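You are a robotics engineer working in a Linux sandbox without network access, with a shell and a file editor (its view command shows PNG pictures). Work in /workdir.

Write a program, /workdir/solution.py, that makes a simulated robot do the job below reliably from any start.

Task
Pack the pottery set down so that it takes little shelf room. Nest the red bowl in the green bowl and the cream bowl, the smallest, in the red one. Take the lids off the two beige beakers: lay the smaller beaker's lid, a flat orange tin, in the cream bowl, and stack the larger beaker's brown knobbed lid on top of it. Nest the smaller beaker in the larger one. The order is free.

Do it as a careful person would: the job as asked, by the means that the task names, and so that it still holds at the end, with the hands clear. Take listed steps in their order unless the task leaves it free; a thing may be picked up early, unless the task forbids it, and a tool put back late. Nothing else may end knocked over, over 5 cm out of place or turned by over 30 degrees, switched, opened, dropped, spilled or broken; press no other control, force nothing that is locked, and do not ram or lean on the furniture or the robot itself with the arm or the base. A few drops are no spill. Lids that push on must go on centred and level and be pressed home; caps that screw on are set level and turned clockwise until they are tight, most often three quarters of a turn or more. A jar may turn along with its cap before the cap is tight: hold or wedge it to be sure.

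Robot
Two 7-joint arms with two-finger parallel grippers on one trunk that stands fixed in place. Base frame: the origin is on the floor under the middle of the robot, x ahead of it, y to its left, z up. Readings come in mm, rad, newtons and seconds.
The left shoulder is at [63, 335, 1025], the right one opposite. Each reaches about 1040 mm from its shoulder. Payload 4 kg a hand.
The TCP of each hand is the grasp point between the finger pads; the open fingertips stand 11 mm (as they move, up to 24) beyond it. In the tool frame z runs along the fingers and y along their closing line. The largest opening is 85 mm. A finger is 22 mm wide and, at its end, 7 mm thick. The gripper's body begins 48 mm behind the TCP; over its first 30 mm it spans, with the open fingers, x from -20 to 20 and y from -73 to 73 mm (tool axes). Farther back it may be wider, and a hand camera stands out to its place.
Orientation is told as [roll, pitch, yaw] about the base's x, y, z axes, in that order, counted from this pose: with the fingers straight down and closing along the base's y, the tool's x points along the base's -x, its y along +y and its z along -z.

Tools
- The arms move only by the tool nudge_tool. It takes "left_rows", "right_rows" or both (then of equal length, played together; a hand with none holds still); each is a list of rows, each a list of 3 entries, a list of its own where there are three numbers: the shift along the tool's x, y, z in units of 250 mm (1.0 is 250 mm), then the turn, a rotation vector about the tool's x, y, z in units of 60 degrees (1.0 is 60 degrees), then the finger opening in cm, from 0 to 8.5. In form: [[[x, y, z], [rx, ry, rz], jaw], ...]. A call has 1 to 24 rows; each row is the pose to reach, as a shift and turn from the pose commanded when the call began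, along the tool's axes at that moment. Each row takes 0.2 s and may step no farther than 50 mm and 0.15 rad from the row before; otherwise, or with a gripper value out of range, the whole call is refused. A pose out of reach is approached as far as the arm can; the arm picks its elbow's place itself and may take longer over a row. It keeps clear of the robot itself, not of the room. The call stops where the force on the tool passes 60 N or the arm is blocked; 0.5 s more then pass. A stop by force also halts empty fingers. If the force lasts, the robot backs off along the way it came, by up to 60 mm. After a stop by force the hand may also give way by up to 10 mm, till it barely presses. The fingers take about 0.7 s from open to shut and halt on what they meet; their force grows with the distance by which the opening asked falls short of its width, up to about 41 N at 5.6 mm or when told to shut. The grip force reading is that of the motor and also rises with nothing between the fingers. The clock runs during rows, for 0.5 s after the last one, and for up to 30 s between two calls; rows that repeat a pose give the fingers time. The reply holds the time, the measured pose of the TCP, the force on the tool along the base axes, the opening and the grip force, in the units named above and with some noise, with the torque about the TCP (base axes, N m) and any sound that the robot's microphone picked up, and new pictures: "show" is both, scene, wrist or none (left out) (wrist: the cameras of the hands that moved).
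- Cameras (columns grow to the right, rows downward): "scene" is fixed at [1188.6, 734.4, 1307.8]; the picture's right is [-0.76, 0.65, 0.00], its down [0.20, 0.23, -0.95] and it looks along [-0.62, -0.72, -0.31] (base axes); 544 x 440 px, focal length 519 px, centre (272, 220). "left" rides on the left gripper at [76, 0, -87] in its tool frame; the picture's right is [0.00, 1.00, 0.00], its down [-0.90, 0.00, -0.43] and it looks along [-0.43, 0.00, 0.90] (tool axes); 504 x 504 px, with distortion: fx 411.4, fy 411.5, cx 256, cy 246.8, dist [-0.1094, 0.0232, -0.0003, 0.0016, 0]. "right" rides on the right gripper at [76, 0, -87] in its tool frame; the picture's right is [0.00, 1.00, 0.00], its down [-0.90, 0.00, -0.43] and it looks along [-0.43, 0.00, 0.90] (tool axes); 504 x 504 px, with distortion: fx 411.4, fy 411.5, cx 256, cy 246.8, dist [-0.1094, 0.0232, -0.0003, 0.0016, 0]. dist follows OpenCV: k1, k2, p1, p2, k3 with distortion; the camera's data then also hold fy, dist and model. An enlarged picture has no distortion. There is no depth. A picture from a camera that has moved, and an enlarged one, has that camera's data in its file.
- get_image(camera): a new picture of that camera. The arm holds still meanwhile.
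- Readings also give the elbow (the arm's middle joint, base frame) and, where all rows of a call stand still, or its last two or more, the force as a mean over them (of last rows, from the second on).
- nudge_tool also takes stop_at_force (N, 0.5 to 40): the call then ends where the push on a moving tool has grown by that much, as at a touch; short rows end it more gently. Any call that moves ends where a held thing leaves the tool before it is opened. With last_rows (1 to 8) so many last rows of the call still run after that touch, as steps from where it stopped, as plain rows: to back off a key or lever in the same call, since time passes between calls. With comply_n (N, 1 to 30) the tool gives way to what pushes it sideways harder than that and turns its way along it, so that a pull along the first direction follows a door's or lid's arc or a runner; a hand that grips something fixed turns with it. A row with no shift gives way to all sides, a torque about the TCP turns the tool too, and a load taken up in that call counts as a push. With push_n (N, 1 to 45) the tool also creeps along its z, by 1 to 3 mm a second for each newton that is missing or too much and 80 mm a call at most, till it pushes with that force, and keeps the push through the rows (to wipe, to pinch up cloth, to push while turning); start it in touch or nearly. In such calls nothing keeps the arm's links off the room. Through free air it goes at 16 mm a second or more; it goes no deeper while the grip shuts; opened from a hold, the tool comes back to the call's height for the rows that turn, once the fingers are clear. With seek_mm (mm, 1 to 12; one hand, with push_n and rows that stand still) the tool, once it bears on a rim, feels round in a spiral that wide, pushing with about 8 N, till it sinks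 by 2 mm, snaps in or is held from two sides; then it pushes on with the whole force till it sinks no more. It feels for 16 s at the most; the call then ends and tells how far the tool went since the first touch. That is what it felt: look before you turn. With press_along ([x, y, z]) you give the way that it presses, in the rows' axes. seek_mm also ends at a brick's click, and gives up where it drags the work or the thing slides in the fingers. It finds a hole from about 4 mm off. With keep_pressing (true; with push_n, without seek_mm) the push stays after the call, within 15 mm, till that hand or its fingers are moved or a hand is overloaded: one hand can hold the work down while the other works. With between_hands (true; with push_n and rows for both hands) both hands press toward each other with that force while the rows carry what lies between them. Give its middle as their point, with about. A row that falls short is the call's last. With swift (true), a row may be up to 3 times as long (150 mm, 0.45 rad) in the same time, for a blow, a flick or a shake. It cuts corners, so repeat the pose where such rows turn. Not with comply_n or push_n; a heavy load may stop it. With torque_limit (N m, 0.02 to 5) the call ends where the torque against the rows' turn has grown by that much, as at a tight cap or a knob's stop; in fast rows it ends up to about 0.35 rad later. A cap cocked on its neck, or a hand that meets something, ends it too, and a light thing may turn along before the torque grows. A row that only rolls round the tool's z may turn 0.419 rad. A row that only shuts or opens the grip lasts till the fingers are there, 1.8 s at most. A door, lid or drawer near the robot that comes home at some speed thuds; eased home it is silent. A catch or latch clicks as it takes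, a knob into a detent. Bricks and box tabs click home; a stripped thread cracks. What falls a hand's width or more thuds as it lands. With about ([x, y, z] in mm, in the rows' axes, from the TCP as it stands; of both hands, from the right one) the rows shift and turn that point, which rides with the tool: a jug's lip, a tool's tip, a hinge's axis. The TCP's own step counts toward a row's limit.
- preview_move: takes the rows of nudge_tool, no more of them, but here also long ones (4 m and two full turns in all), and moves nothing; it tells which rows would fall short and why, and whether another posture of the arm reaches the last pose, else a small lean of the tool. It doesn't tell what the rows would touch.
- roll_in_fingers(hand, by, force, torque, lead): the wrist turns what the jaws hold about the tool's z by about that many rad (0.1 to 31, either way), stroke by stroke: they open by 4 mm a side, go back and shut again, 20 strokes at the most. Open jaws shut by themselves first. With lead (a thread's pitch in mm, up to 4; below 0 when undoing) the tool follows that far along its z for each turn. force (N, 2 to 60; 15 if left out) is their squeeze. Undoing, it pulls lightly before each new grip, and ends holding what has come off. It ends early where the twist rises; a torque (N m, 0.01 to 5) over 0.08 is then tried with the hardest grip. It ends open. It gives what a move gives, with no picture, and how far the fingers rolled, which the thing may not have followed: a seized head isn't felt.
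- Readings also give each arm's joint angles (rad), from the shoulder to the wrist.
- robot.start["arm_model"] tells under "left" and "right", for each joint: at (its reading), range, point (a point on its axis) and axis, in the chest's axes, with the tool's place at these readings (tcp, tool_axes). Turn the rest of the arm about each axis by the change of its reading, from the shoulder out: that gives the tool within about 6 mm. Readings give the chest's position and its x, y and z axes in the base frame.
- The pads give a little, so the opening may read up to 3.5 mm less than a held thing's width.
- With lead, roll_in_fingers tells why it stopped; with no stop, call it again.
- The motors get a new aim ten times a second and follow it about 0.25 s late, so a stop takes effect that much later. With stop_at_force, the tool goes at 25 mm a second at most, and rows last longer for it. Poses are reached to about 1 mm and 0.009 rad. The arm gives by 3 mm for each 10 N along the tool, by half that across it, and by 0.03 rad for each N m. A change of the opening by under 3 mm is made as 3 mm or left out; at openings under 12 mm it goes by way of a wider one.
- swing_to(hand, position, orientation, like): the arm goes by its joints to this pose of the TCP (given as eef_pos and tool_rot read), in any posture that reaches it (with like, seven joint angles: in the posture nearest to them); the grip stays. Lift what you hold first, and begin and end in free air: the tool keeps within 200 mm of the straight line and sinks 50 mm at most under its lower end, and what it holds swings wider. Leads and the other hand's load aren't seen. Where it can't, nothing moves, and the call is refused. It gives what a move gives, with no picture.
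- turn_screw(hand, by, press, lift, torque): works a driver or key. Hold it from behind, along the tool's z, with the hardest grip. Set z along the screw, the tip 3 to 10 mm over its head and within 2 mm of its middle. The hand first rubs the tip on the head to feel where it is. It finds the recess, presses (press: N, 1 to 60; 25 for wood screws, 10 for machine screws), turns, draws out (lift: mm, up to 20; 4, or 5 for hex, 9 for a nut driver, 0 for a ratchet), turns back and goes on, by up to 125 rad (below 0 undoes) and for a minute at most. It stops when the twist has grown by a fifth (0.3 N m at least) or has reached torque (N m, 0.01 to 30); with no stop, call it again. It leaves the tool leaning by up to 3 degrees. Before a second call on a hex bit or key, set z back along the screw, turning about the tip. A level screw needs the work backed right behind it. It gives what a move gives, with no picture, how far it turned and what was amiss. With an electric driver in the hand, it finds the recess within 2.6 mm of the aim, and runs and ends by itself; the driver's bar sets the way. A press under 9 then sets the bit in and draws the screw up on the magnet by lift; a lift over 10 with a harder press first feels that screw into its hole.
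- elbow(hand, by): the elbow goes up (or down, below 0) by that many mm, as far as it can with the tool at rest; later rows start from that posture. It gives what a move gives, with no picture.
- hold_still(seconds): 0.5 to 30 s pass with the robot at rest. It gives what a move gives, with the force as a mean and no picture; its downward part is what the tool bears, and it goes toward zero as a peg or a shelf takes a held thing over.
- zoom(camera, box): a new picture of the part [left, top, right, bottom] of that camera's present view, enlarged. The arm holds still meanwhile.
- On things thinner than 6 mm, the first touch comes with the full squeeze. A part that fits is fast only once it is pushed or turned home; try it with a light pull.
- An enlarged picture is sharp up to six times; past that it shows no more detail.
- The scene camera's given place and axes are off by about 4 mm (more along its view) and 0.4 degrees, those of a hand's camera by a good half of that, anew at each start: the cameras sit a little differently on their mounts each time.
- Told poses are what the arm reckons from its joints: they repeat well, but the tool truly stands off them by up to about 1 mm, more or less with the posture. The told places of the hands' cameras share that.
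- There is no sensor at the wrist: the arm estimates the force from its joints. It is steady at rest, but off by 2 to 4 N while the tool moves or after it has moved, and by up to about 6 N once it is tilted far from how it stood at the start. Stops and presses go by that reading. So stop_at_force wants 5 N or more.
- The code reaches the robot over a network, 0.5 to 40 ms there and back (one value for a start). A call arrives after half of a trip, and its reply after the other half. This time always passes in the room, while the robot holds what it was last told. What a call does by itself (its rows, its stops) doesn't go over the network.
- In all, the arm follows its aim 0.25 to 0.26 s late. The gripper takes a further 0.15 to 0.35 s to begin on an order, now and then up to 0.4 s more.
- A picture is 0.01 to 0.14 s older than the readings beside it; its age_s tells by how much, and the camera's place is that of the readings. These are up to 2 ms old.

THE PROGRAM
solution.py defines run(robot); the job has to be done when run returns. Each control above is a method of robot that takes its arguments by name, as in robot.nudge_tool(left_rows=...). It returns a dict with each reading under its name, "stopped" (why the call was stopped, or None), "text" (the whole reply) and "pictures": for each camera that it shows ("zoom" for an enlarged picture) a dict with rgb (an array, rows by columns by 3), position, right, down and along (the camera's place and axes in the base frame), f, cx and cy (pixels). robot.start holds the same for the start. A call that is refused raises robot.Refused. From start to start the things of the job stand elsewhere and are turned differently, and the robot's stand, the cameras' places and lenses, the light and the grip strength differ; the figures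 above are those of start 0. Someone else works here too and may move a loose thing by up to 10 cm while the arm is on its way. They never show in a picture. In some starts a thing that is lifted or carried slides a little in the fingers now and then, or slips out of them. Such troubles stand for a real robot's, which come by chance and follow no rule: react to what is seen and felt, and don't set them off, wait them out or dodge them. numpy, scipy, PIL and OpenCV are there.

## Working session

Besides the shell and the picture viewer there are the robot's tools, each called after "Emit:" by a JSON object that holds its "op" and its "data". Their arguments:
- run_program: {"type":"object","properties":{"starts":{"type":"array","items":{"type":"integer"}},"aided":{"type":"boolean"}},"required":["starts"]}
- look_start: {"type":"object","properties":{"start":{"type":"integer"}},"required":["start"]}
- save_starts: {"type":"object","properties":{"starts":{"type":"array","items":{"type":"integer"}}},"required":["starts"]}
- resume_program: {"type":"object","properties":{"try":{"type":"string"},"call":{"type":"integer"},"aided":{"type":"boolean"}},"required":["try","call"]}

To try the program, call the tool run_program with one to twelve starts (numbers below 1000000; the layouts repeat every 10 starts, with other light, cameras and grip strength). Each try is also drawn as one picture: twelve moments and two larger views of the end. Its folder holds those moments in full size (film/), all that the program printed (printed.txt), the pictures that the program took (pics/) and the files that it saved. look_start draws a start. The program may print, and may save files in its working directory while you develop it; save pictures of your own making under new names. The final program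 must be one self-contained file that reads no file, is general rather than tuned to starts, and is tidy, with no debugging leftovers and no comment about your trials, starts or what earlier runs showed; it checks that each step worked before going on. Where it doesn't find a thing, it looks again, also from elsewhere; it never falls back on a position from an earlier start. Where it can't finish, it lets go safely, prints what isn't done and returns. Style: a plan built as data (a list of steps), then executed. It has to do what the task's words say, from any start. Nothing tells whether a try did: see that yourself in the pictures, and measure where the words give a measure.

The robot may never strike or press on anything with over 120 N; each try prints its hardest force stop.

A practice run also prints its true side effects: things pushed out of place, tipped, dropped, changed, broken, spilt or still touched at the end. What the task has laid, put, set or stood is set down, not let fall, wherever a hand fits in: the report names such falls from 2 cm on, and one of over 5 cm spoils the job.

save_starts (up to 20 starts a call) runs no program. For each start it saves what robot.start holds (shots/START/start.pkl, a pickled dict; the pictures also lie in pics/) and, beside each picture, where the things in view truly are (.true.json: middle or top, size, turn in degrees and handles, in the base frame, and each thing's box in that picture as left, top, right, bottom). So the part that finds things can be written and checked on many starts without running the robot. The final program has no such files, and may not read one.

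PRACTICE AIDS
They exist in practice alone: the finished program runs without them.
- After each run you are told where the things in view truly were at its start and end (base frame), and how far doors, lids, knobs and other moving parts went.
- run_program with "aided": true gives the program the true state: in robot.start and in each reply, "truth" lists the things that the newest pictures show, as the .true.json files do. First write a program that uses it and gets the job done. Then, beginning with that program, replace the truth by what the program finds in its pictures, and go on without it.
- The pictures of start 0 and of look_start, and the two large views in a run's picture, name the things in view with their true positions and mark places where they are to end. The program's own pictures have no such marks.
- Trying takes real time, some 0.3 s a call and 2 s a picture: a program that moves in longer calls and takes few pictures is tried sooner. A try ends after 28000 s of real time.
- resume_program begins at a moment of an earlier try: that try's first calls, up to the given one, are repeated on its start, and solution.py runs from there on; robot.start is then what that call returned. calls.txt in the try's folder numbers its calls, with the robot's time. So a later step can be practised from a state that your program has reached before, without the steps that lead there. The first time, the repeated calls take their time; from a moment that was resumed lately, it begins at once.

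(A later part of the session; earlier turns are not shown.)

```bash
cd /workdir/dev && cat src/e_job.py src/x_log.py
```

```text
# ----------------------------------------------------------------------------------------------
# Choosing routes, hands and grips
# ----------------------------------------------------------------------------------------------

def route(scene, hand, goal, via):
    """(poses, length) from here to the goal; a piece is carried as low as what stands near allows."""
    start = hand.pose
    corners = np.array([start[0][:2], *via, goal[0][:2]])
    marks = np.r_[0, np.cumsum(np.linalg.norm(np.diff(corners, axis=0), axis=1) + 1e-6)]
    swing = abs(hand.heading(*goal) - hand.heading(*start))
    parts = np.linspace(0, 1, 2 + int(marks[-1] / 15 + swing / 8))
    floor = (scene.table or 0) + (25 if hand.holding else 150)
    least = 0 if hand.holding else min(start[0][2], goal[0][2])
    posts, poses = scene.posts(), []
    for part in parts:
        plan = [np.interp(part * marks[-1], marks, corners[:, k]) for k in (0, 1)]
        pose = np.array([*plan, 0.0]), blend(hand, start, goal, part)
        discs = hand.discs(pose)
        pose[0][2] = max(least, floor - discs[:, 2].min(), overlap(discs, posts, 22) + 10)
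        poses.append(pose)
    heights = np.array([pose[0][2] for pose in poses])
    heights[0], heights[-1] = max(heights[0], start[0][2]), max(heights[-1], goal[0][2])
    ramp = np.abs(parts[:, None] - parts[None, :]) * marks[-1] * 0.8
    for pose, height in zip(poses, (heights[None, :] - ramp).max(axis=1)):
        pose[0][2] = height
    return poses, marks[-1]


def best_route(scene, hand, goal):
    """Poses to the goal or, with a piece, to the lowest free height over it; round things rather than over."""
    start, vias = hand.pose[0], [()]
    if hand.holding and apart(start, goal[0]) > 120:
        across = unit(np.cross(goal[0] - start, UP))
        carried = hand.held_place().foot - start
        for part, aside in itertools.product((0.3, 0.5, 0.7), (-120, -80, -40, 40, 80, 120)):
            via = start + part * (goal[0] - start) + aside * across
            if scene.over_table(via + carried):
                vias.append((via[:2],))
    routes = [route(scene, hand, goal, via) for via in vias]
    poses, _ = min(routes, key=lambda r: np.mean([tcp[2] for tcp, _ in r[0]]) + 0.12 * r[1])
    rise = [(start + part * (poses[0][0] - start), poses[0][1]) for part in (0.33, 0.67)]
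    return [hand.eased(*pose) for pose in rise + poses + ([] if hand.holding else [goal])]


def free_yaws(scene, hand, grip, name, foot, opening, skip, rise):
    """{yaw: cost} of the ways round an upright piece from which the hand reaches it freely."""
    posts, yaws = scene.posts(skip), {}
    for aside in range(-100, 101, 10):
        yaw = hand.toward(foot) + aside
        tcp, axes = grip.pose(foot, yaw)
        spare = hand.spare_reach(tcp + rise * UP, axes)
        if spare < 0 or not hand.can_roll(tcp, axes):
            continue
        discs = np.vstack([discs_of((tcp - back * axes[:, 2], axes), opening) for back in (0, 45)])
        if overlap(discs, posts, 3) < 0:
            tight = sum(overlap(discs, posts, margin) > -8 for margin in (10, 20, 35))
            yaws[yaw] = abs(aside) / 40 + 2 * tight + max(0, 20 - spare) / 10
    if name == "small":     # the beakers are not quite round: leave room to turn both ways
        return {yaw: cost + 4 * sum(all(abs(yaw + by - other) > 1 for other in yaws) for by in (-20, 20))
                for yaw, cost in yaws.items()}
    return yaws


def yaws_to_take(scene, hand, grip, name, foot=None):
    """Free yaws for taking a piece from where it stands, or from another foot place."""
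    skip = scene.pile(name) if foot is None else [name]
    foot = scene.places[name].foot if foot is None else foot
    return free_yaws(scene, hand, grip, name, foot, SHAPES[name].opening, skip, 15)


def yaws_to_put(scene, hand, grip, name, foot, onto=None):
    skip = [name] + (scene.pile(onto) if onto else [])
    rise = np.clip(scene.top(onto)[2] - foot[2] + 10, 10, 60) if onto else 10
    return free_yaws(scene, hand, grip, name, foot, SHAPES[name].width + 16, skip, rise)


@dataclass
class Way:
    """How a piece is taken."""
    cost: float
    hand: Hand
    grip: Grip
    yaw: float


def best_way(scene, hands, name, target, step=None, start=None, tried=()):
    """The best way to take a piece such that it can be put on the target, unlike those tried before."""
    ways = []
    for hand, grip in itertools.product(hands, grips_for(SHAPES[name], step.max_pitch if step else 60)):
        take = yaws_to_take(scene, hand, grip, name, start)
        put = take and yaws_to_put(scene, hand, grip, name, target, step and step.onto)
        if put:
            for yaw, way in itertools.product(take, tried):
                take[yaw] += way.hand is hand and abs(wrap(way.yaw - yaw)) < 25
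            yaw = min(take, key=take.get)
            ways.append(Way(take[yaw] + min(put.values()) + grip.pitch / 10, hand, grip, yaw))
    return min(ways, key=lambda way: way.cost, default=None)


def best_halt(scene, hands, name, step=None):
    """(spot, way) to stand a piece on the table; with a step, such that the step can be done from there."""
    halts = []
    for spot in scene.free_spots(name):
        there = best_way(scene, hands, name, spot)
        cost = there and there.cost + apart(scene.places[name].foot, spot) / 150
        if there and step:
            onward = best_way(scene, hands, name, scene.seat(step), step, spot)
            cost = onward and cost + 2 * onward.cost + apart(spot, scene.seat(step)) / 150
        if cost:
            halts.append((cost, spot, there))
    if not halts:
        raise Trouble(f"there is no way to carry the {SHAPES[name].label}")
    return min(halts, key=lambda halt: halt[0])[1:]


def level_grip(hand):
    """The grip as it now is, turned so that the held piece is upright."""
    axes = turn_onto(hand.held_place().axis, UP) @ hand.pose[1]
    return make_grip(-axes @ hand.held.foot, axes)


def side_of_bowl(hand, axes):
    """The way that a flatter side of the held bowl faces; on a corner the jaws stay farther open."""
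    return bearing(axes[:, 1]) + (BOWL_SIDE / 2 if hand.width > 6.2 else 0)


def put_pose(hand, foot, heading):
    """The pose that stands the held piece upright on the foot place, the tool's x at that bearing."""
    grip = level_grip(hand)
    return grip.pose(foot, heading - bearing(grip.axes[:, 0]))


def peek_pose(scene, hand, name, heading, distance):
    """A pose beside the named piece, at about that heading, from which the camera sees it past the held one."""
    top, posts = scene.top(name), scene.posts()
    rim = top + SHAPES[name].radius * spokes(UP, 24)
    options = []
    for twist, way in itertools.product((0, -30, 30, -60, 60, -90, 90), spokes(UP, 18)):
        foot = top + distance * (way + UP / 7)
        pose = put_pose(hand, foot, heading + twist)
        if twist == 0 or hand.can_roll(*pose):
            worth = min(hand.would_see(pose, rim), 0.6) + 2 * scene.over_table(foot)
            cost = (abs(twist) / 400 + apart(pose[0], hand.pose[0]) / 1200 + max(-hand.spare_reach(*pose), 0) / 200
                    + max(overlap(hand.discs(pose), posts, 22) + 10, 0) / 150)
            options.append((cost - worth, pose))
    return min(options, key=lambda option: option[0])[1]


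def lookout(hands, point):
    """(hand, pose) that looks down on a point from close by, as steeply as it can."""
    hand = min(hands, key=lambda hand: apart(hand.shoulder, point))
    for pitch in range(25, 66, 5):
        axes = pitched(pitch, hand.toward(point))
        tcp = point - axes @ [-25, 0, 165]
        if hand.spare_reach(tcp, axes) >= 0:
            break
    return hand, (tcp, axes)


def high_lookouts(hands, ahead, pitch, asides):
    return [(hand, (hand.shoulder + [ahead, aside * hand.side, 255], pitched(pitch)))
            for hand in hands for aside in asides]


# ----------------------------------------------------------------------------------------------
# The job
# ----------------------------------------------------------------------------------------------

class Packer:
    """Carries out the steps of the plan."""
    ROUNDS = 24             # steps, repeats included

    def __init__(self, robot):
        self.hands = [Hand(robot, "left"), Hand(robot, "right")]
        self.scene = Scene()
        self.tried = {name: [] for name in SHAPES}      # the ways in which each piece was approached
        self.sides = {}         # the way that a flatter side of a bowl is thought to face

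    # ---- moving about ----

    def travel(self, hand, goal):
        for other in self.hands:
            if other is not hand:
                self.park(other)
        if not hand.holding:
            if hand.is_wound and hand.pose[0][2] > hand.shoulder[2] + 140:
                hand.unwind(*hand.pose)
            goal = goal[0] + max(0, overlap(hand.discs(goal), self.scene.posts(), 15) + 10) * UP, goal[1]
        hand.follow(best_route(self.scene, hand, goal), 30 if hand.holding else 45)

    def park(self, hand):
        spot = hand.shoulder + [380, 150 * hand.side, 155]
        if norm(hand.pose[0] - spot) > 20:
            hand.follow(best_route(self.scene, hand, (spot, pitched(5))), 45)

    # ---- looking ----

    def survey(self):
        """Find all pieces from high up; for what is missing, look again from close by and from elsewhere."""
        scene, views = self.scene, []
        spots = {name: scene.top(name) for name in scene.places}

        def close_lookouts():
            spots.update({name: scene.top(name) for name in scene.places})
            wanted = [n for n in spots if n not in scene.places or (SHAPES[n].grip == "rim" and not scene.above(n))]
            return [lookout(self.hands, spots[name]) for name in wanted]

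        for lookouts in (lambda: high_lookouts(self.hands, 520, 36, (120, -170)), close_lookouts,
                         lambda: high_lookouts(self.hands, 600, 48, (280, -20, -300))):
            for hand, pose in lookouts():
                hand.jaw = 85
                with contextlib.suppress(Trouble):      # a view from short of the lookout serves too
                    self.travel(hand, pose)
                views.append(hand.look())
            scene.read_survey(views)
            if len(scene.places) == len(SHAPES):
                return

    def find_again(self, view, name):
        if not self.scene.update(view, name):
            raise Trouble(f"the {SHAPES[name].label} is not where it was")

    def check(self, view, step):
        """Measure how the piece of a step sits, and that what is to bear it is there."""
        self.find_again(view, step.piece)
        spot = self.scene.bearer([view], step.piece, self.scene.places[step.piece], step.onto)
        if spot is None:
            raise Trouble(f"the {SHAPES[step.onto].label} does not show under the {SHAPES[step.piece].label}")
        if SHAPES[step.onto].grip == "rim":
            self.scene.note(step.onto, Place(np.r_[spot, self.scene.places[step.onto].foot[2]]))

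    def inspect(self, step):
        hand, pose = lookout(self.hands, self.scene.top(step.piece))
        hand.jaw = 85
        self.travel(hand, pose)
        self.check(hand.look(), step)

    # ---- taking ----

    def take(self, way, name):
        """Grip a piece and lift it a little, watching on the way in that it stays where it is."""
        scene, hand, shape = self.scene, way.hand, SHAPES[name]
        self.tried[name].append(way)
        hand.jaw = shape.opening
        for back, leeway in ((110, 18), (40, 8), (0, 6)):
            place = scene.places[name]
            tcp, axes = way.grip.pose(place.foot, way.yaw, place.axis)
            if shape.grip == "rim" and scene.pile(name)[:-1]:       # keep clear of the rim below
                gap = lowest_tip((tcp, axes), shape.width) - scene.top(scene.pile(name)[-2])[2]
                tcp = tcp + np.clip(3 - gap, 0, 6) * UP
            pose = tcp - back * axes[:, 2], axes
            if back > 50:
                self.travel(hand, pose)
            elif back:
                hand.follow([pose])
            elif hand.follow([(tcp - 35 * axes[:, 2], axes), pose], 10, feel=True):
                raise Trouble(f"the fingers met something at the {shape.label}")
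            if not scene.update(hand.look(), name) and back:
                raise Trouble(f"the {shape.label} is not where it was")
            if apart(scene.top(name), place.at(shape.height)) > leeway:
                raise Trouble(f"the {shape.label} has moved")
        width = hand.set_jaw(0)
        if name == "small":
            width = self.find_narrow_side(way, width)
        if not max(shape.width - 6, 1.5) < width < shape.width + 11:
            raise Trouble(f"missed the {shape.label} (the jaws read {width:.0f} mm)")
        del scene.places[name]
        hand.hold(name, place)
        hand.shift(14 * UP, 10)
        hand.look()

    def find_narrow_side(self, way, width):
        """Grip the smaller beaker anew, turned a little, until the pads lie on its narrow sides."""
        hand, foot = way.hand, self.scene.places["small"].foot
        free = yaws_to_take(self.scene, hand, way.grip, "small")

        def regrip(yaw):
            hand.set_jaw(SHAPES["small"].opening)
            hand.follow([way.grip.pose(foot, yaw)], 10)
            return hand.set_jaw(0)

        tried = {way.yaw: width}
        for yaw in (way.yaw + 20, way.yaw - 20):
            if width > 57.5 and any(abs(yaw - other) < 6 for other in free):
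                tried[yaw] = width = regrip(yaw)
        best = min(tried, key=tried.get)
        return width if width < tried[best] + 0.5 else regrip(best)

    # ---- putting ----

    def best_heading(self, hand, foot, onto=None):
        """Bearing of the tool's x at which to put the held piece down; bowls go in side on side."""
        name, grip = hand.holding, level_grip(hand)
        yaws = yaws_to_put(self.scene, hand, grip, name, foot, onto)
        if not yaws:
            raise Trouble(f"the hand cannot put the {SHAPES[name].label} there as it holds it")
        for yaw in yaws:
            if onto in self.sides and SHAPES[name].grip == "rim":
                off = yaw + side_of_bowl(hand, grip.axes) - self.sides[onto]
                yaws[yaw] += abs(wrap(off, BOWL_SIDE)) / 5
            if apart(hand.held_place().foot, foot) < 28:
                yaws[yaw] += abs(wrap(yaw - bearing(hand.pose[1][:, 2]))) / 25
        return min(yaws, key=yaws.get) + bearing(grip.axes[:, 0])

    def bring(self, hand, step):
        """Carry the held piece over its seat, looking at the seat on the way; return the heading."""
        scene = self.scene
        heading = self.best_heading(hand, scene.seat(step), step.onto)
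        if apart(hand.held_place().foot, scene.seat(step)) < 28:
            if abs(wrap(heading - bearing(hand.pose[1][:, 0]))) < 40:
                return heading
        for distance in (85, 120, 170):
            planned = scene.seat(step)
            self.travel(hand, peek_pose(scene, hand, step.onto, heading, distance))
            found = scene.update(hand.look(), step.onto)
            if found and apart(scene.seat(step), planned) < 15:
                self.travel(hand, put_pose(hand, scene.seat(step), heading))
                hand.look()
                return heading
            heading = self.best_heading(hand, scene.seat(step), step.onto)
        raise Trouble(f"the {SHAPES[step.onto].label} is not where it was")

    def lower(self, hand, step, heading):
        """Let the held piece down into its seat, by feel, as far as there is room for the fingers."""
        scene = self.scene
        vessel = [name for name in scene.pile(step.onto) if SHAPES[name].grip == "rim"][-1:]
        for twist in step.twists:
            seat = scene.seat(step)
            tcp, axes = put_pose(hand, seat, heading + twist)
            short = max(scene.top(step.onto)[2] + step.finger_gap - lowest_tip((tcp, axes), hand.width), -3)
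            heights = np.linspace(hand.pose[0][2], tcp[2] + short, 5)
            poses = [hand.eased(np.r_[tcp[:2], z], axes) for z in heights]
            hand.follow(poses[:1], 10)
            hand.follow(poses[1:], 5, feel=True)
            view = hand.look()
            if any(scene.is_gone(view, name) for name in vessel):
                raise Trouble(f"the {SHAPES[step.onto].label} is not where it was")
            place = hand.held_place()
            if apart(place.foot, seat) < 10 and place.foot[2] < seat[2] + short + 12 and place.tilt < 12:
                return
            hand.shift(8 * UP, 5)
        raise Trouble(f"the {SHAPES[step.piece].label} does not go into its seat")

    def release(self, hand, foot, opening):
        """Open, draw the hand back and return its view of the piece."""
        self.scene.note(hand.holding, Place(foot))
        hand.let_go(opening)
        along = hand.pose[1][:, 2]
        hand.shift(22 * unit(UP - along), 8)
        hand.jaw = 85
        hand.shift(15 * UP - 75 * along, 30)
        return hand.look()

    def put(self, hand, step):
        self.lower(hand, step, self.bring(hand, step))
        if SHAPES[step.piece].grip == "rim":
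            self.sides[step.piece] = side_of_bowl(hand, hand.pose[1])
        room = 6 if step.finger_gap < 0 else 14
        self.check(self.release(hand, self.scene.seat(step), hand.width + room), step)

    def set_down(self, hand, spot):
        """Stand the held piece on the table."""
        name, heading = hand.holding, self.best_heading(hand, spot)
        self.travel(hand, put_pose(hand, spot, heading))
        hand.look()
        tcp, axes = put_pose(hand, spot, heading)
        hand.follow([hand.eased(tcp + 15 * UP, axes)], 20)
        hand.follow([(tcp - 4 * UP, axes)], 5, feel=True)
        self.find_again(self.release(hand, spot, SHAPES[name].opening), name)

    # ---- steps ----

    def advance(self, step):
        """Do the step or, where that cannot be done in one go, the next move toward it."""
        scene = self.scene
        blocking = [name for name in scene.above(step.piece) + scene.above(step.onto) if name != step.piece]
        way = not blocking and best_way(scene, self.hands, step.piece, scene.seat(step), step,
                                        tried=self.tried[step.piece])
        if way:
            stuck = step.onto in scene.pile(step.piece) and SHAPES[step.piece].grip == "rim"
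            self.take(way, step.piece)
            if stuck:       # it stayed high, so its corners lay on the sides of the other
                self.sides[step.onto] = side_of_bowl(way.hand, way.hand.pose[1]) + BOWL_SIDE / 2
            self.put(way.hand, step)
        else:
            name = scene.pile(blocking[0])[-1] if blocking else step.piece
            spot, way = best_halt(scene, self.hands, name, None if blocking else step)
            self.take(way, name)
            self.set_down(way.hand, spot)

    def free_hands(self):
        """Stand a held piece on the table, and draw low hands up."""
        for hand in self.hands:
            if hand.holding:
                here, grip = hand.held_place().foot, level_grip(hand)
                spots = [spot for spot in self.scene.free_spots(hand.holding)
                         if yaws_to_put(self.scene, hand, grip, hand.holding, spot)]
                if not spots:
                    raise Trouble(f"there is no room to put the {SHAPES[hand.holding].label} down")
                self.set_down(hand, min(spots, key=lambda spot: apart(spot, here)))
            elif self.scene.table and hand.pose[0][2] < self.scene.table + 170:
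                if hand.jaw < hand.width - 1:
                    hand.let_go(hand.width + 10)
                hand.shift(25 * UP - 30 * hand.pose[1][:, 2])

    def start_afresh(self):
        """Empty the hands and find out how things stand."""
        scene = self.scene
        self.free_hands()
        known = dict(scene.places)
        self.survey()
        for step in PLAN:
            if {step.piece, step.onto} <= set(scene.places) and scene.places[step.piece] is not known.get(step.piece):
                if step.onto in scene.pile(step.piece) and not scene.above(step.piece):
                    self.inspect(step)

    def next_step(self):
        """The first step that is not done, whose pieces are in sight and whose base is in its place."""
        undone = [step for step in PLAN if not self.scene.is_done(step)]
        return next((step for step in undone if {step.piece, step.onto} <= set(self.scene.places)
                     and all(step.onto != other.piece for other in undone)), None)

    def work(self):
        for hand in self.hands:
            hand.unwind(hand.shoulder + [400, 0, 230], pitched(30))
        unsure = True
        for _ in range(self.ROUNDS):
            try:
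                if unsure:
                    self.start_afresh()
                if self.next_step():
                    unsure = False
                    self.advance(self.next_step())
                    continue
                for step in PLAN:
                    if self.scene.is_done(step) and not self.scene.above(step.piece):
                        self.inspect(step)
                if all(map(self.scene.is_done, PLAN)) or (unsure and not self.next_step()):
                    return
                unsure = not self.next_step()
            except Trouble as trouble:
                print(f"Looking again: {trouble}.")
                unsure = True

    def finish(self):
        """Leave nothing in the hands and take them clear."""
        self.free_hands()
        for hand in self.hands:
            self.park(hand)


def run(robot):
    packer = Packer(robot)
    for part in (packer.work, packer.finish):
        try:
            part()
        except Trouble as trouble:
            print(f"Stopped: {trouble}.")
    undone = [str(step) for step in PLAN if not packer.scene.is_done(step)]
    print("Not done: " + "; ".join(undone) + "." if undone else "The set is packed.")


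import pickle, traceback
LOG = []; TRUTH = {}; MOVES = []
import io, builtins
OUT = io.StringIO()
def print(*a, **k): builtins.print(*a, **k, file=OUT)
def tkey(t):
    n = t['name']; m = max(t['size'])
    if n.startswith('tin of'): return 'tin'
    if 'teapot lid' in n: return 'lid'
    if 'beaker' in n: return 'large' if m > 85 else 'small'
    if 'bowl' in n: return 'green' if m > 125 else 'red' if m > 115 else 'cream'
    return n
def _i(v): return ','.join(str(int(round(x))) for x in v)
def _err(n, p):
    return p.at(SHAPES[n].height/2) - TRUTH[n]['centre'] if n in LOG[-1]['now'] else np.zeros(3)
_look = Hand.look
def look(self):
    before = self.holding and self.held_place()
    view = _look(self); rep = self.robot.last
    now = {tkey(t): t for t in rep.get('truth', []) if 'size' in t}; TRUTH.update(now)
    pic = dict(rep['pictures'][self.name]); pic['rgb'] = cv2.imencode('.png', pic['rgb'])[1]
    import sys
    LOG.append(dict(kind=sys._getframe(1).f_code.co_name, hand=self.name, pic=pic, now=now, truth=dict(TRUTH), pose=self.pose, width=self.width, holding=self.holding, off=self.pose[1] @ self.camera_offset,
                    held=self.holding and (self.held.foot, self.held.axis), gripped=self.holding and (self.gripped.foot, self.gripped.axis), table=P[0].scene.table,
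                    places={k: (v.foot.copy(), v.axis.copy()) for k, v in P[0].scene.places.items()}, t=self.reading.get('time_s')))
    if self.holding:
        p = self.held_place(); e = _err(self.holding, p); d = p.foot - before.foot
        if norm(d) < 1e-6: print(f' #{len(LOG)-1} held {self.holding} NOT FOUND')
        elif (norm(e) > 6 and norm(d) > 2) or norm(d) > 15: print(f' #{len(LOG)-1} held {self.holding} d {_i(d)} tilt {p.tilt:.0f} err {_i(e)} w {self.width}')
    return view
Hand.look = look
_update = Scene.update
def update(self, view, name):
    old = self.places[name]; ok = _update(self, view, name); p = self.places[name]; e = _err(name, p)
    sh = view.share(old.at(SHAPES[name].height), SHAPES[name].radius)
    if LOG[-1]['kind'] == 'bring' and sh < 0.3: print(f' #{len(LOG)-1} peek share {sh:.2f}')
    if not ok: print(f' #{len(LOG)-1} {LOG[-1]["kind"]} {name} NOT FOUND')
    elif norm(e) > 4.5 or norm(p.foot-old.foot) > 14 or p.tilt > 8: print(f' #{len(LOG)-1} {LOG[-1]["kind"]} {name} d {_i(p.foot-old.foot)} tilt {p.tilt:.0f} err {_i(e)}')
    return ok
Scene.update = update
_survey = Scene.read_survey
def read_survey(self, views):
    _survey(self, views)
    bad = {n: _i(p.at(SHAPES[n].height/2) - TRUTH[n]['centre']) for n, p in self.places.items() if n in TRUTH and norm(p.at(SHAPES[n].height/2) - TRUTH[n]['centre']) > 7}
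    if bad or len(self.places) < 7 or abs(self.table-850) > 4: print(f' #{len(LOG)-1} survey table {self.table} missing {set(SHAPES)-set(self.places)} bad {bad}')
Scene.read_survey = read_survey
_check = Packer.check
def check(self, view, step):
    _check(self, view, step); d = self.scene.places[step.piece].foot - self.scene.seat(step)
    if not self.scene.is_done(step) or norm(d) > 5: print(f' #{len(LOG)-1} check {step.piece} {_i(d)} done {self.scene.is_done(step)}')
Packer.check = check
_take = Packer.take
def take(self, way, name):
    print(f'{name}:{way.hand.name[0]}{way.grip.pitch}', end=' '); _take(self, way, name)
Packer.take = take
P = []; _init = Packer.__init__
class Proxy:
    def __init__(self, r): self.r = r
    def __getattr__(self, k): return getattr(self.r, k)
    def nudge_tool(self, **kw):
        r = self.r.nudge_tool(**kw); h = 'left' if 'left_rows' in kw else 'right'
        import sys
        fr = sys._getframe(3); who = []
        while fr and len(who) < 4: who.append(fr.f_code.co_name); fr = fr.f_back
        MOVES.append(dict(n=len(LOG), who='<'.join(who), hand=h, kw=kw, **{k.replace(h + '_', ''): v for k, v in r.items() if k not in ('pictures', 'truth') and not k.startswith('left' if h == 'right' else 'right')})); return r
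    def get_image(self, **kw):
        self.last = self.r.get_image(**kw); return self.last
def init(self, robot): _init(self, Proxy(robot)); P.append(self)
Packer.__init__ = init
_run = run
def run(robot):
    try: _run(robot)
    except Exception: print(traceback.format_exc()[-500:])
    pickle.dump(LOG, open('log.pkl', 'wb')); pickle.dump(MOVES, open('moves.pkl', 'wb'))

    text = OUT.getvalue(); open('all.txt', 'w').write(text)
    builtins.print(text if len(text) < 900 else text[:600] + ' ... ' + text[-250:])
```

Emit:
{"op": "run_program", "data": {"starts": [71,91,49,23,35,62,77,48,88,34,76,70], "aided": true}}

```text
start 71: the program ran to its end; ended at 165 s after 123 calls; force stops 0; side effects: none; picture: runs/023_start71/film.png
truly, at the start (base frame, mm): stoneware bowl middle [678.0, 171.0, 878.0], turned -109.0 degrees; stoneware bowl middle [799.0, -67.0, 878.0], turned 66.0 degrees; stoneware bowl middle [787.0, 482.0, 878.0], turned 137.0 degrees; tin of encaustic wax middle [861.0, 103.0, 935.0], turned -103.0 degrees; teapot lid middle [805.0, -236.0, 964.0], turned -94.0 degrees; bisque beaker middle [861.0, 103.0, 885.0], turned -103.0 degrees; bisque beaker middle [805.0, -236.0, 897.0], turned -94.0 degrees
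truly, at the end (base frame, mm): stoneware bowl middle [799.0, -66.0, 884.0], turned -120.0 degrees; stoneware bowl middle [799.0, -67.0, 878.0], turned 64.0 degrees; stoneware bowl middle [799.0, -66.0, 890.0], turned 103.0 degrees; tin of encaustic wax middle [799.0, -67.0, 895.0], turned -111.0 degrees; teapot lid middle [799.0, -66.0, 930.0], turned -81.0 degrees; bisque beaker middle [801.0, -238.0, 891.0], turned -98.0 degrees; bisque beaker middle [801.0, -237.0, 897.0], turned -94.0 degrees
red:r0 cream:l25 tin:l35 lid:r25 small:r45 The set is packed.

start 91: the program ran to its end; ended at 200 s after 144 calls; force stops 0; side effects: none; picture: runs/023_start91/film.png
truly, at the start (base frame, mm): stoneware bowl middle [678.0, 171.0, 878.0], turned -109.0 degrees; stoneware bowl middle [799.0, -67.0, 878.0], turned 66.0 degrees; stoneware bowl middle [787.0, 482.0, 878.0], turned 137.0 degrees; tin of encaustic wax middle [861.0, 103.0, 935.0], turned -103.0 degrees; teapot lid middle [805.0, -236.0, 964.0], turned -94.0 degrees; bisque beaker middle [861.0, 103.0, 885.0], turned -103.0 degrees; bisque beaker middle [805.0, -236.0, 897.0], turned -94.0 degrees
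truly, at the end (base frame, mm): stoneware bowl middle [799.0, -67.0, 884.0], turned -121.0 degrees; stoneware bowl middle [799.0, -67.0, 878.0], turned 64.0 degrees; stoneware bowl middle [798.0, -67.0, 890.0], turned 101.0 degrees; tin of encaustic wax middle [798.0, -67.0, 895.0], turned -108.0 degrees; teapot lid middle [799.0, -68.0, 930.0], turned -81.0 degrees; bisque beaker middle [804.0, -234.0, 891.0], turned -166.0 degrees; bisque beaker middle [805.0, -234.0, 897.0], turned -95.0 degrees
red:r0 cream:l25 tin:l35 lid:r25 small:r45 Looking again: the smaller beaker slipped out of the fingers.
small:r35 The set is packed.

start 49: the program ran to its end; ended at 201 s after 155 calls; force stops 0; side effects: none; picture: runs/023_start49/film.png
truly, at the start (base frame, mm): stoneware bowl middle [653.0, 132.0, 878.0], turned 26.0 degrees; stoneware bowl middle [765.0, -187.0, 878.0], turned 78.0 degrees; stoneware bowl middle [776.0, 336.0, 878.0], turned -122.0 degrees; tin of encaustic wax middle [850.0, -29.0, 935.0], turned 89.0 degrees; teapot lid middle [820.0, -371.0, 964.0], turned -140.0 degrees; bisque beaker middle [850.0, -29.0, 885.0], turned 89.0 degrees; bisque beaker middle [820.0, -371.0, 897.0], turned -140.0 degrees
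truly, at the end (base frame, mm): stoneware bowl middle [763.0, -189.0, 884.0], turned 30.0 degrees; stoneware bowl middle [763.0, -189.0, 878.0], turned 79.0 degrees; stoneware bowl middle [762.0, -189.0, 890.0], turned -149.0 degrees; tin of encaustic wax middle [763.0, -189.0, 895.0], turned 81.0 degrees; teapot lid middle [763.0, -188.0, 930.0], turned -124.0 degrees; bisque beaker middle [819.0, -370.0, 892.0], turned 93.0 degrees; bisque beaker middle [819.0, -370.0, 897.0], turned -141.0 degrees
truly, parts that move: bag sealer timer dial turns from 0 (shut) to 180 (open) degrees: 0 at the start, 0 to 0 on the way, 0 at the end; bag sealer arm turns from 0 (shut) to 20 (open) degrees: -0 at the start, -0 to -0 on the way, -0 at the end; eyelet press punch slides from 0 (shut) to 34 (open) mm: -0 at the start, -0 to -0 on the way, -0 at the end
red:r0  #11 check red -1,-1,9 done False
red:r0  #17 check red 0,0,10 done False
red:r0 cream:l35 tin:r35 lid:r20 small:r35 The set is packed.

start 23: the program ran to its end; ended at 196 s after 141 calls; force stops 0; side effects: none; picture: runs/023_start23/film.png
truly, at the start (base frame, mm): stoneware bowl middle [649.0, 222.0, 878.0], turned 133.0 degrees; stoneware bowl middle [661.0, -18.0, 878.0], turned -126.0 degrees; stoneware bowl middle [714.0, 579.0, 878.0], turned 36.0 degrees; tin of encaustic wax middle [809.0, 31.0, 935.0], turned -158.0 degrees; teapot lid middle [764.0, -417.0, 964.0], turned 19.0 degrees; bisque beaker middle [809.0, 31.0, 885.0], turned -158.0 degrees; bisque beaker middle [764.0, -417.0, 897.0], turned 19.0 degrees
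truly, at the end (base frame, mm): stoneware bowl middle [655.0, -19.0, 884.0], turned 105.0 degrees; stoneware bowl middle [655.0, -19.0, 878.0], turned -119.0 degrees; stoneware bowl middle [655.0, -20.0, 890.0], turned 13.0 degrees; tin of encaustic wax middle [655.0, -20.0, 896.0], turned -169.0 degrees; teapot lid middle [655.0, -20.0, 931.0], turned 54.0 degrees; bisque beaker middle [760.0, -417.0, 892.0], turned -169.0 degrees; bisque beaker middle [761.0, -417.0, 897.0], turned 19.0 degrees
red:l0  #11 check red -1,0,11 done False
red:r0 cream:l0 tin:l25 lid:r15 small:r30  #47 held small d 3,0,-7 tilt 2 err 2,0,-9 w 55.8
The set is packed.

start 35: the program ran to its end; ended at 177 s after 125 calls; force stops 0; side effects: none; picture: runs/023_start35/film.png
truly, at the start (base frame, mm): stoneware bowl middle [777.0, 125.0, 878.0], turned -15.0 degrees; stoneware bowl middle [797.0, -77.0, 878.0], turned 18.0 degrees; stoneware bowl middle [724.0, 441.0, 878.0], turned 61.0 degrees; tin of encaustic wax middle [950.0, 20.0, 935.0], turned -90.0 degrees; teapot lid middle [727.0, -297.0, 964.0], turned 163.0 degrees; bisque beaker middle [950.0, 20.0, 885.0], turned -90.0 degrees; bisque beaker middle [727.0, -297.0, 897.0], turned 163.0 degrees
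truly, at the end (base frame, mm): stoneware bowl middle [797.0, -77.0, 884.0], turned -31.0 degrees; stoneware bowl middle [797.0, -77.0, 878.0], turned 17.0 degrees; stoneware bowl middle [797.0, -77.0, 890.0], turned 17.0 degrees; teapot lid middle [799.0, -76.0, 930.0], turned -180.0 degrees; bisque beaker middle [723.0, -293.0, 892.0], turned -90.0 degrees; bisque beaker middle [724.0, -293.0, 897.0], turned 158.0 degrees
red:r20 cream:l30 tin:l55 lid:r25 small:l55 The set is packed.

start 62: the program ran to its end; ended at 168 s after 128 calls; force stops 0; side effects: none; picture: runs/023_start62/film.png
truly, at the start (base frame, mm): stoneware bowl middle [656.0, 128.0, 878.0], turned 66.0 degrees; stoneware bowl middle [812.0, -158.0, 878.0], turned -6.0 degrees; stoneware bowl middle [625.0, 341.0, 878.0], turned 19.0 degrees; tin of encaustic wax middle [827.0, 78.0, 935.0], turned 121.0 degrees; teapot lid middle [798.0, -320.0, 964.0], turned -154.0 degrees; bisque beaker middle [827.0, 78.0, 885.0], turned 121.0 degrees; bisque beaker middle [798.0, -320.0, 897.0], turned -154.0 degrees
truly, at the end (base frame, mm): stoneware bowl middle [812.0, -158.0, 884.0], turned 37.0 degrees; stoneware bowl middle [812.0, -158.0, 878.0], turned -5.0 degrees; stoneware bowl middle [812.0, -158.0, 890.0], turned -48.0 degrees; tin of encaustic wax middle [812.0, -158.0, 895.0], turned 99.0 degrees; teapot lid middle [812.0, -158.0, 930.0], turned -141.0 degrees; bisque beaker middle [796.0, -321.0, 892.0], turned 138.0 degrees; bisque beaker middle [797.0, -321.0, 897.0], turned -154.0 degrees
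red:r0 cream:r30 tin:r40 lid:r20 small:r40 The set is packed.

start 77: the program ran to its end; ended at 163 s after 123 calls; force stops 0; side effects: none; picture: runs/023_start77/film.png
truly, at the start (base frame, mm): stoneware bowl middle [785.0, 176.0, 878.0], turned 132.0 degrees; stoneware bowl middle [694.0, -32.0, 878.0], turned 159.0 degrees; stoneware bowl middle [805.0, 525.0, 878.0], turned 69.0 degrees; tin of encaustic wax middle [895.0, -20.0, 935.0], turned 19.0 degrees; teapot lid middle [678.0, -212.0, 964.0], turned -91.0 degrees; bisque beaker middle [895.0, -20.0, 885.0], turned 19.0 degrees; bisque beaker middle [678.0, -212.0, 897.0], turned -91.0 degrees
truly, at the end (base frame, mm): stoneware bowl middle [694.0, -32.0, 884.0], turned 119.0 degrees; stoneware bowl middle [694.0, -32.0, 878.0], turned 161.0 degrees; stoneware bowl middle [694.0, -32.0, 890.0], turned 26.0 degrees; tin of encaustic wax middle [694.0, -32.0, 896.0], turned 22.0 degrees; teapot lid middle [695.0, -32.0, 931.0], turned -78.0 degrees; bisque beaker middle [676.0, -213.0, 891.0], turned 31.0 degrees; bisque beaker middle [676.0, -213.0, 897.0], turned -93.0 degrees
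red:l0 cream:l0 tin:r45 lid:r10 small:r40 The set is packed.

start 48: the program ran to its end; ended at 192 s after 140 calls; force stops 0; side effects: none; picture: runs/023_start48/film.png
truly, at the start (base frame, mm): stoneware bowl middle [701.0, 50.0, 878.0], turned -2.0 degrees; stoneware bowl middle [827.0, -124.0, 878.0], turned -25.0 degrees; stoneware bowl middle [763.0, 309.0, 878.0], turned 166.0 degrees; tin of encaustic wax middle [883.0, 176.0, 935.0], turned 82.0 degrees; teapot lid middle [832.0, -299.0, 964.0], turned 75.0 degrees; bisque beaker middle [883.0, 176.0, 885.0], turned 82.0 degrees; bisque beaker middle [832.0, -299.0, 897.0], turned 75.0 degrees
truly, at the end (base frame, mm): stoneware bowl middle [826.0, -126.0, 884.0], turned -22.0 degrees; stoneware bowl middle [826.0, -126.0, 878.0], turned -25.0 degrees; stoneware bowl middle [826.0, -126.0, 890.0], turned 114.0 degrees; tin of encaustic wax middle [826.0, -126.0, 895.0], turned 58.0 degrees; teapot lid middle [826.0, -125.0, 930.0], turned 88.0 degrees; bisque beaker middle [829.0, -297.0, 892.0], turned 66.0 degrees; bisque beaker middle [829.0, -297.0, 897.0], turned 76.0 degrees
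red:r0 cream:l40  #19 check cream 2,0,8 done False
cream:r15 tin:l45 lid:r25 small:r55 The set is packed.

start 88: the program ran to its end; ended at 229 s after 172 calls; force stops 0; side effects: none; picture: runs/023_start88/film.png
truly, at the start (base frame, mm): stoneware bowl middle [701.0, 50.0, 878.0], turned -2.0 degrees; stoneware bowl middle [827.0, -124.0, 878.0], turned -25.0 degrees; stoneware bowl middle [763.0, 309.0, 878.0], turned 166.0 degrees; tin of encaustic wax middle [883.0, 176.0, 935.0], turned 82.0 degrees; teapot lid middle [832.0, -299.0, 964.0], turned 75.0 degrees; bisque beaker middle [883.0, 176.0, 885.0], turned 82.0 degrees; bisque beaker middle [832.0, -299.0, 897.0], turned 75.0 degrees
truly, at the end (base frame, mm): stoneware bowl middle [825.0, -125.0, 884.0], turned 25.0 degrees; stoneware bowl middle [825.0, -125.0, 878.0], turned -20.0 degrees; stoneware bowl middle [824.0, -125.0, 890.0], turned 117.0 degrees; tin of encaustic wax middle [825.0, -125.0, 895.0], turned 61.0 degrees; teapot lid middle [823.0, -126.0, 930.0], turned 90.0 degrees; bisque beaker middle [830.0, -300.0, 892.0], turned 64.0 degrees; bisque beaker middle [830.0, -300.0, 897.0], turned 74.0 degrees
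red:r0  #11 check red 0,-1,9 done False
red:r0  #17 check red 0,-1,8 done False
red:r0 cream:l40 Looking again: the cream bowl slipped out of the fingers.
cream:r30 tin:l40 lid:r25 small:r55 The set is packed.

start 34: the program ran to its end; ended at 167 s after 119 calls; force stops 0; side effects: none; picture: runs/023_start34/film.png
truly, at the start (base frame, mm): stoneware bowl middle [791.0, 299.0, 878.0], turned 8.0 degrees; stoneware bowl middle [736.0, -68.0, 878.0], turned -97.0 degrees; stoneware bowl middle [798.0, 518.0, 878.0], turned -52.0 degrees; tin of encaustic wax middle [884.0, -12.0, 935.0], turned 89.0 degrees; teapot lid middle [656.0, -439.0, 964.0], turned -71.0 degrees; bisque beaker middle [884.0, -12.0, 885.0], turned 89.0 degrees; bisque beaker middle [656.0, -439.0, 897.0], turned -71.0 degrees
truly, at the end (base frame, mm): stoneware bowl middle [736.0, -68.0, 884.0], turned -6.0 degrees; stoneware bowl middle [736.0, -68.0, 878.0], turned -97.0 degrees; stoneware bowl middle [736.0, -68.0, 890.0], turned -91.0 degrees; tin of encaustic wax middle [736.0, -68.0, 896.0], turned 90.0 degrees; teapot lid middle [737.0, -68.0, 931.0], turned -40.0 degrees; bisque beaker middle [655.0, -439.0, 891.0], turned 53.0 degrees; bisque beaker middle [655.0, -439.0, 897.0], turned -71.0 degrees
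red:l0 cream:l15 tin:r40 lid:r15 small:r40 The set is packed.

start 76: the program ran to its end; ended at 233 s after 153 calls; force stops 0; side effects: bisque ware tipped; picture: runs/023_start76/film.png
truly, at the start (base frame, mm): stoneware bowl middle [715.0, 110.0, 878.0], turned 2.0 degrees; stoneware bowl middle [832.0, -76.0, 878.0], turned 81.0 degrees; stoneware bowl middle [836.0, 282.0, 878.0], turned -179.0 degrees; tin of encaustic wax middle [881.0, 73.0, 935.0], turned 100.0 degrees; teapot lid middle [683.0, -234.0, 964.0], turned -4.0 degrees; bisque beaker middle [881.0, 73.0, 885.0], turned 100.0 degrees; bisque beaker middle [683.0, -234.0, 897.0], turned -4.0 degrees
truly, at the end (base frame, mm): stoneware bowl middle [830.0, -80.0, 884.0], turned -11.0 degrees; stoneware bowl middle [830.0, -79.0, 878.0], turned 81.0 degrees; stoneware bowl middle [830.0, -80.0, 890.0], turned 124.0 degrees; tin of encaustic wax middle [830.0, -80.0, 895.0], turned 90.0 degrees; teapot lid middle [828.0, -81.0, 930.0], turned 3.0 degrees; bisque beaker middle [704.0, 83.0, 880.0], turned 47.0 degrees; bisque beaker middle [683.0, -234.0, 897.0], turned -4.0 degrees
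red:r15 cream:l35  #19 check cream 0,0,8 done False
cream:r20 tin:l40 lid:r25 small:l35 Looking again: the smaller beaker slipped out of the fingers.
 #49 survey table 849.3814995141586 missing {'small'} bad {}
 #50 survey table 849.3814995141586 missing {'small'} bad {}
 #56 survey table 849.3814995141586 missing {'small'} bad {}
Not done: put the smaller beaker in or on the larger beaker.

start 70: the program ran to its end; ended at 202 s after 155 calls; force stops 0; side effects: none; picture: runs/023_start70/film.png
truly, at the start (base frame, mm): stoneware bowl middle [641.0, 11.0, 878.0], turned 156.0 degrees; stoneware bowl middle [809.0, -210.0, 878.0], turned -13.0 degrees; stoneware bowl middle [689.0, 364.0, 878.0], turned 147.0 degrees; tin of encaustic wax middle [846.0, -31.0, 935.0], turned 38.0 degrees; teapot lid middle [656.0, -272.0, 964.0], turned -64.0 degrees; bisque beaker middle [846.0, -31.0, 885.0], turned 38.0 degrees; bisque beaker middle [656.0, -272.0, 897.0], turned -64.0 degrees
truly, at the end (base frame, mm): stoneware bowl middle [807.0, -208.0, 884.0], turned 75.0 degrees; stoneware bowl middle [807.0, -208.0, 878.0], turned -14.0 degrees; stoneware bowl middle [807.0, -208.0, 890.0], turned 124.0 degrees; tin of encaustic wax middle [807.0, -208.0, 895.0], turned 23.0 degrees; teapot lid middle [806.0, -206.0, 930.0], turned -61.0 degrees; bisque beaker middle [655.0, -274.0, 892.0], turned 2.0 degrees; bisque beaker middle [655.0, -274.0, 897.0], turned -65.0 degrees
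red:r0  #8 peek share 0.25
 #11 check red -1,2,9 done False
red:r5 cream:l45  #25 check cream 1,-1,10 done False
cream:r5 tin:r35 lid:r20 small:r30 The set is packed.
```

```bash
cd /workdir/dev; ls ../runs/023_start76 ../runs/023_start76/film; cat ../runs/023_start76/printed.txt | tail -20; tail -40 ../runs/023_start76/calls.txt | cut -c1-200; cat mv.py sh.py
```

```text
../runs/023_start76:
all.txt
calls.txt
film
film.png
log.pkl
moves.pkl
pics
printed.txt
solution.py

../runs/023_start76/film:
00_0s.png
01_23s.png
02_41s.png
03_57s.png
04_77s.png
05_89s.png
06_109s.png
07_123s.png
08_147s.png
09_176s.png
10_200s.png
11_233s.png
red:r15 cream:l35  #19 check cream 0,0,8 done False
cream:r20 tin:l40 lid:r25 small:l35 Looking again: the smaller beaker slipped out of the fingers.
 #49 survey table 849.3814995141586 missing {'small'} bad {}
 #50 survey table 849.3814995141586 missing {'small'} bad {}
 #56 survey table 849.3814995141586 missing {'small'} bad {}
Not done: put the smaller beaker in or on the larger beaker.

114 161.0 s nudge_tool
115 161.1 s get_image
116 162.4 s nudge_tool
117 162.4 s get_image
118 164.6 s nudge_tool
119 164.6 s get_image
120 166.4 s nudge_tool
121 167.3 s nudge_tool
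122 167.3 s get_image
123 169.7 s nudge_tool
124 171.4 s nudge_tool
125 172.7 s nudge_tool
126 176.3 s nudge_tool
127 176.3 s get_image
128 178.6 s nudge_tool
129 178.7 s get_image
130 181.4 s nudge_tool
131 183.3 s nudge_tool
132 183.4 s get_image
133 185.7 s nudge_tool
134 185.7 s get_image
135 192.1 s nudge_tool
136 192.1 s get_image
137 199.8 s nudge_tool
138 202.1 s nudge_tool
139 202.2 s get_image
140 204.5 s nudge_tool
141 204.5 s get_image
142 206.9 s nudge_tool
143 206.9 s get_image
144 210.2 s nudge_tool
145 212.6 s nudge_tool
146 212.6 s get_image
147 214.9 s nudge_tool
148 214.9 s get_image
149 217.3 s nudge_tool
150 217.3 s get_image
151 229.4 s nudge_tool
152 229.4 s get_image
153 232.8 s nudge_tool
"""python3 mv.py run n0 n1: moves between pictures n0..n1"""
import sys,pickle,numpy as np
M=pickle.load(open(f'/workdir/runs/{sys.argv[1]}/moves.pkl','rb')); a,b=int(sys.argv[2]),int(sys.argv[3])
for m in M:
    if a<=m['n']<=b:
        print(m['n'],m['time_s'],m['hand'][0],m['who'],len(m['kw'][m['hand']+'_rows']),np.round(m['eef_pos']),np.round(m['tool_rot'],2),'F',np.round(m['force']),'w',m['grip_width'],m['stopped'] or '', np.round(m['joint angles'],2) if len(sys.argv)>4 else '')
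        if len(sys.argv)>5: print('    ',m['text'][:300])
"""python3 sh.py run idx idx ... -> /tmp/m.png : logged pictures with believed places drawn"""
import sys, pickle, cv2, numpy as np
sys.path.insert(0,'/workdir')
import pure as S
def load(run):
    L=pickle.load(open(f'/workdir/runs/{run}/log.pkl','rb')); c={}
    for e in L:
        if e['hand'] not in c:
            pic=dict(e['pic']); pic['rgb']=cv2.imdecode(pic['rgb'],1); c[e['hand']]=S.colour_cast(S.View(pic,e['off']),e['pose'])
        e['cast']=c[e['hand']]
    return L
def view(e):
    pic=dict(e['pic']); pic['rgb']=cv2.imdecode(pic['rgb'],1)
    v=S.View(pic,e['off'],e['cast']); v.hide_fingers(e['pose'],e['width'])
    if e['holding']: v.hide_rings(S.Place(*e['held']).carried_by(e['pose']),S.SHAPES[e['holding']].outline,2)
    return v,pic['rgb']
def scene(e):
    s=S.Scene(); s.table=e['table']
    for k,(f,a) in e['places'].items(): s.note(k,S.Place(f,a))
    return s
def ring(im,v,p,n,col):
    for ed in S.LOOKS[n].edges[:1]:
        for q in v.pixels(p.at(ed.height)+ed.radius*S.spokes(p.axis,40)): cv2.circle(im,(int(round(q[0])),int(round(q[1]))),1,col,-1)
def draw(e,i=''):
    v,rgb=view(e); im=np.ascontiguousarray(rgb[...,::-1])
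    for k,(f,a) in e['places'].items(): ring(im,v,S.Place(f,a),k,(255,0,255))
    if e['holding']: ring(im,v,S.Place(*e['held']).carried_by(e['pose']),e['holding'],(255,255,0))
    cv2.putText(im,f"{i} {e['kind']} {e['hand'][0]} {e['holding'] or ''} t={e['t']}",(5,20),0,0.6,(0,0,255),2)
    return im
def mont(ims,cols=3,size=420):
    ims=[cv2.resize(i,(size,size),interpolation=cv2.INTER_AREA) for i in ims]
    while len(ims)%cols: ims.append(np.zeros_like(ims[0]))
    cv2.imwrite('/tmp/m.png',np.vstack([np.hstack(ims[k:k+cols]) for k in range(0,len(ims),cols)]))
if __name__=='__main__':
    L=load(sys.argv[1]); idx=list(map(int,sys.argv[2:]))
    mont([draw(L[i],i) for i in idx],min(3,len(idx)),420 if len(idx)>2 else 504)
    for i in idx:
        e=L[i]; print(i,e['kind'],np.round(e['pose'][0]),{k:[round(x) for x in t['centre']] for k,t in e['now'].items() if k in S.SHAPES})
```

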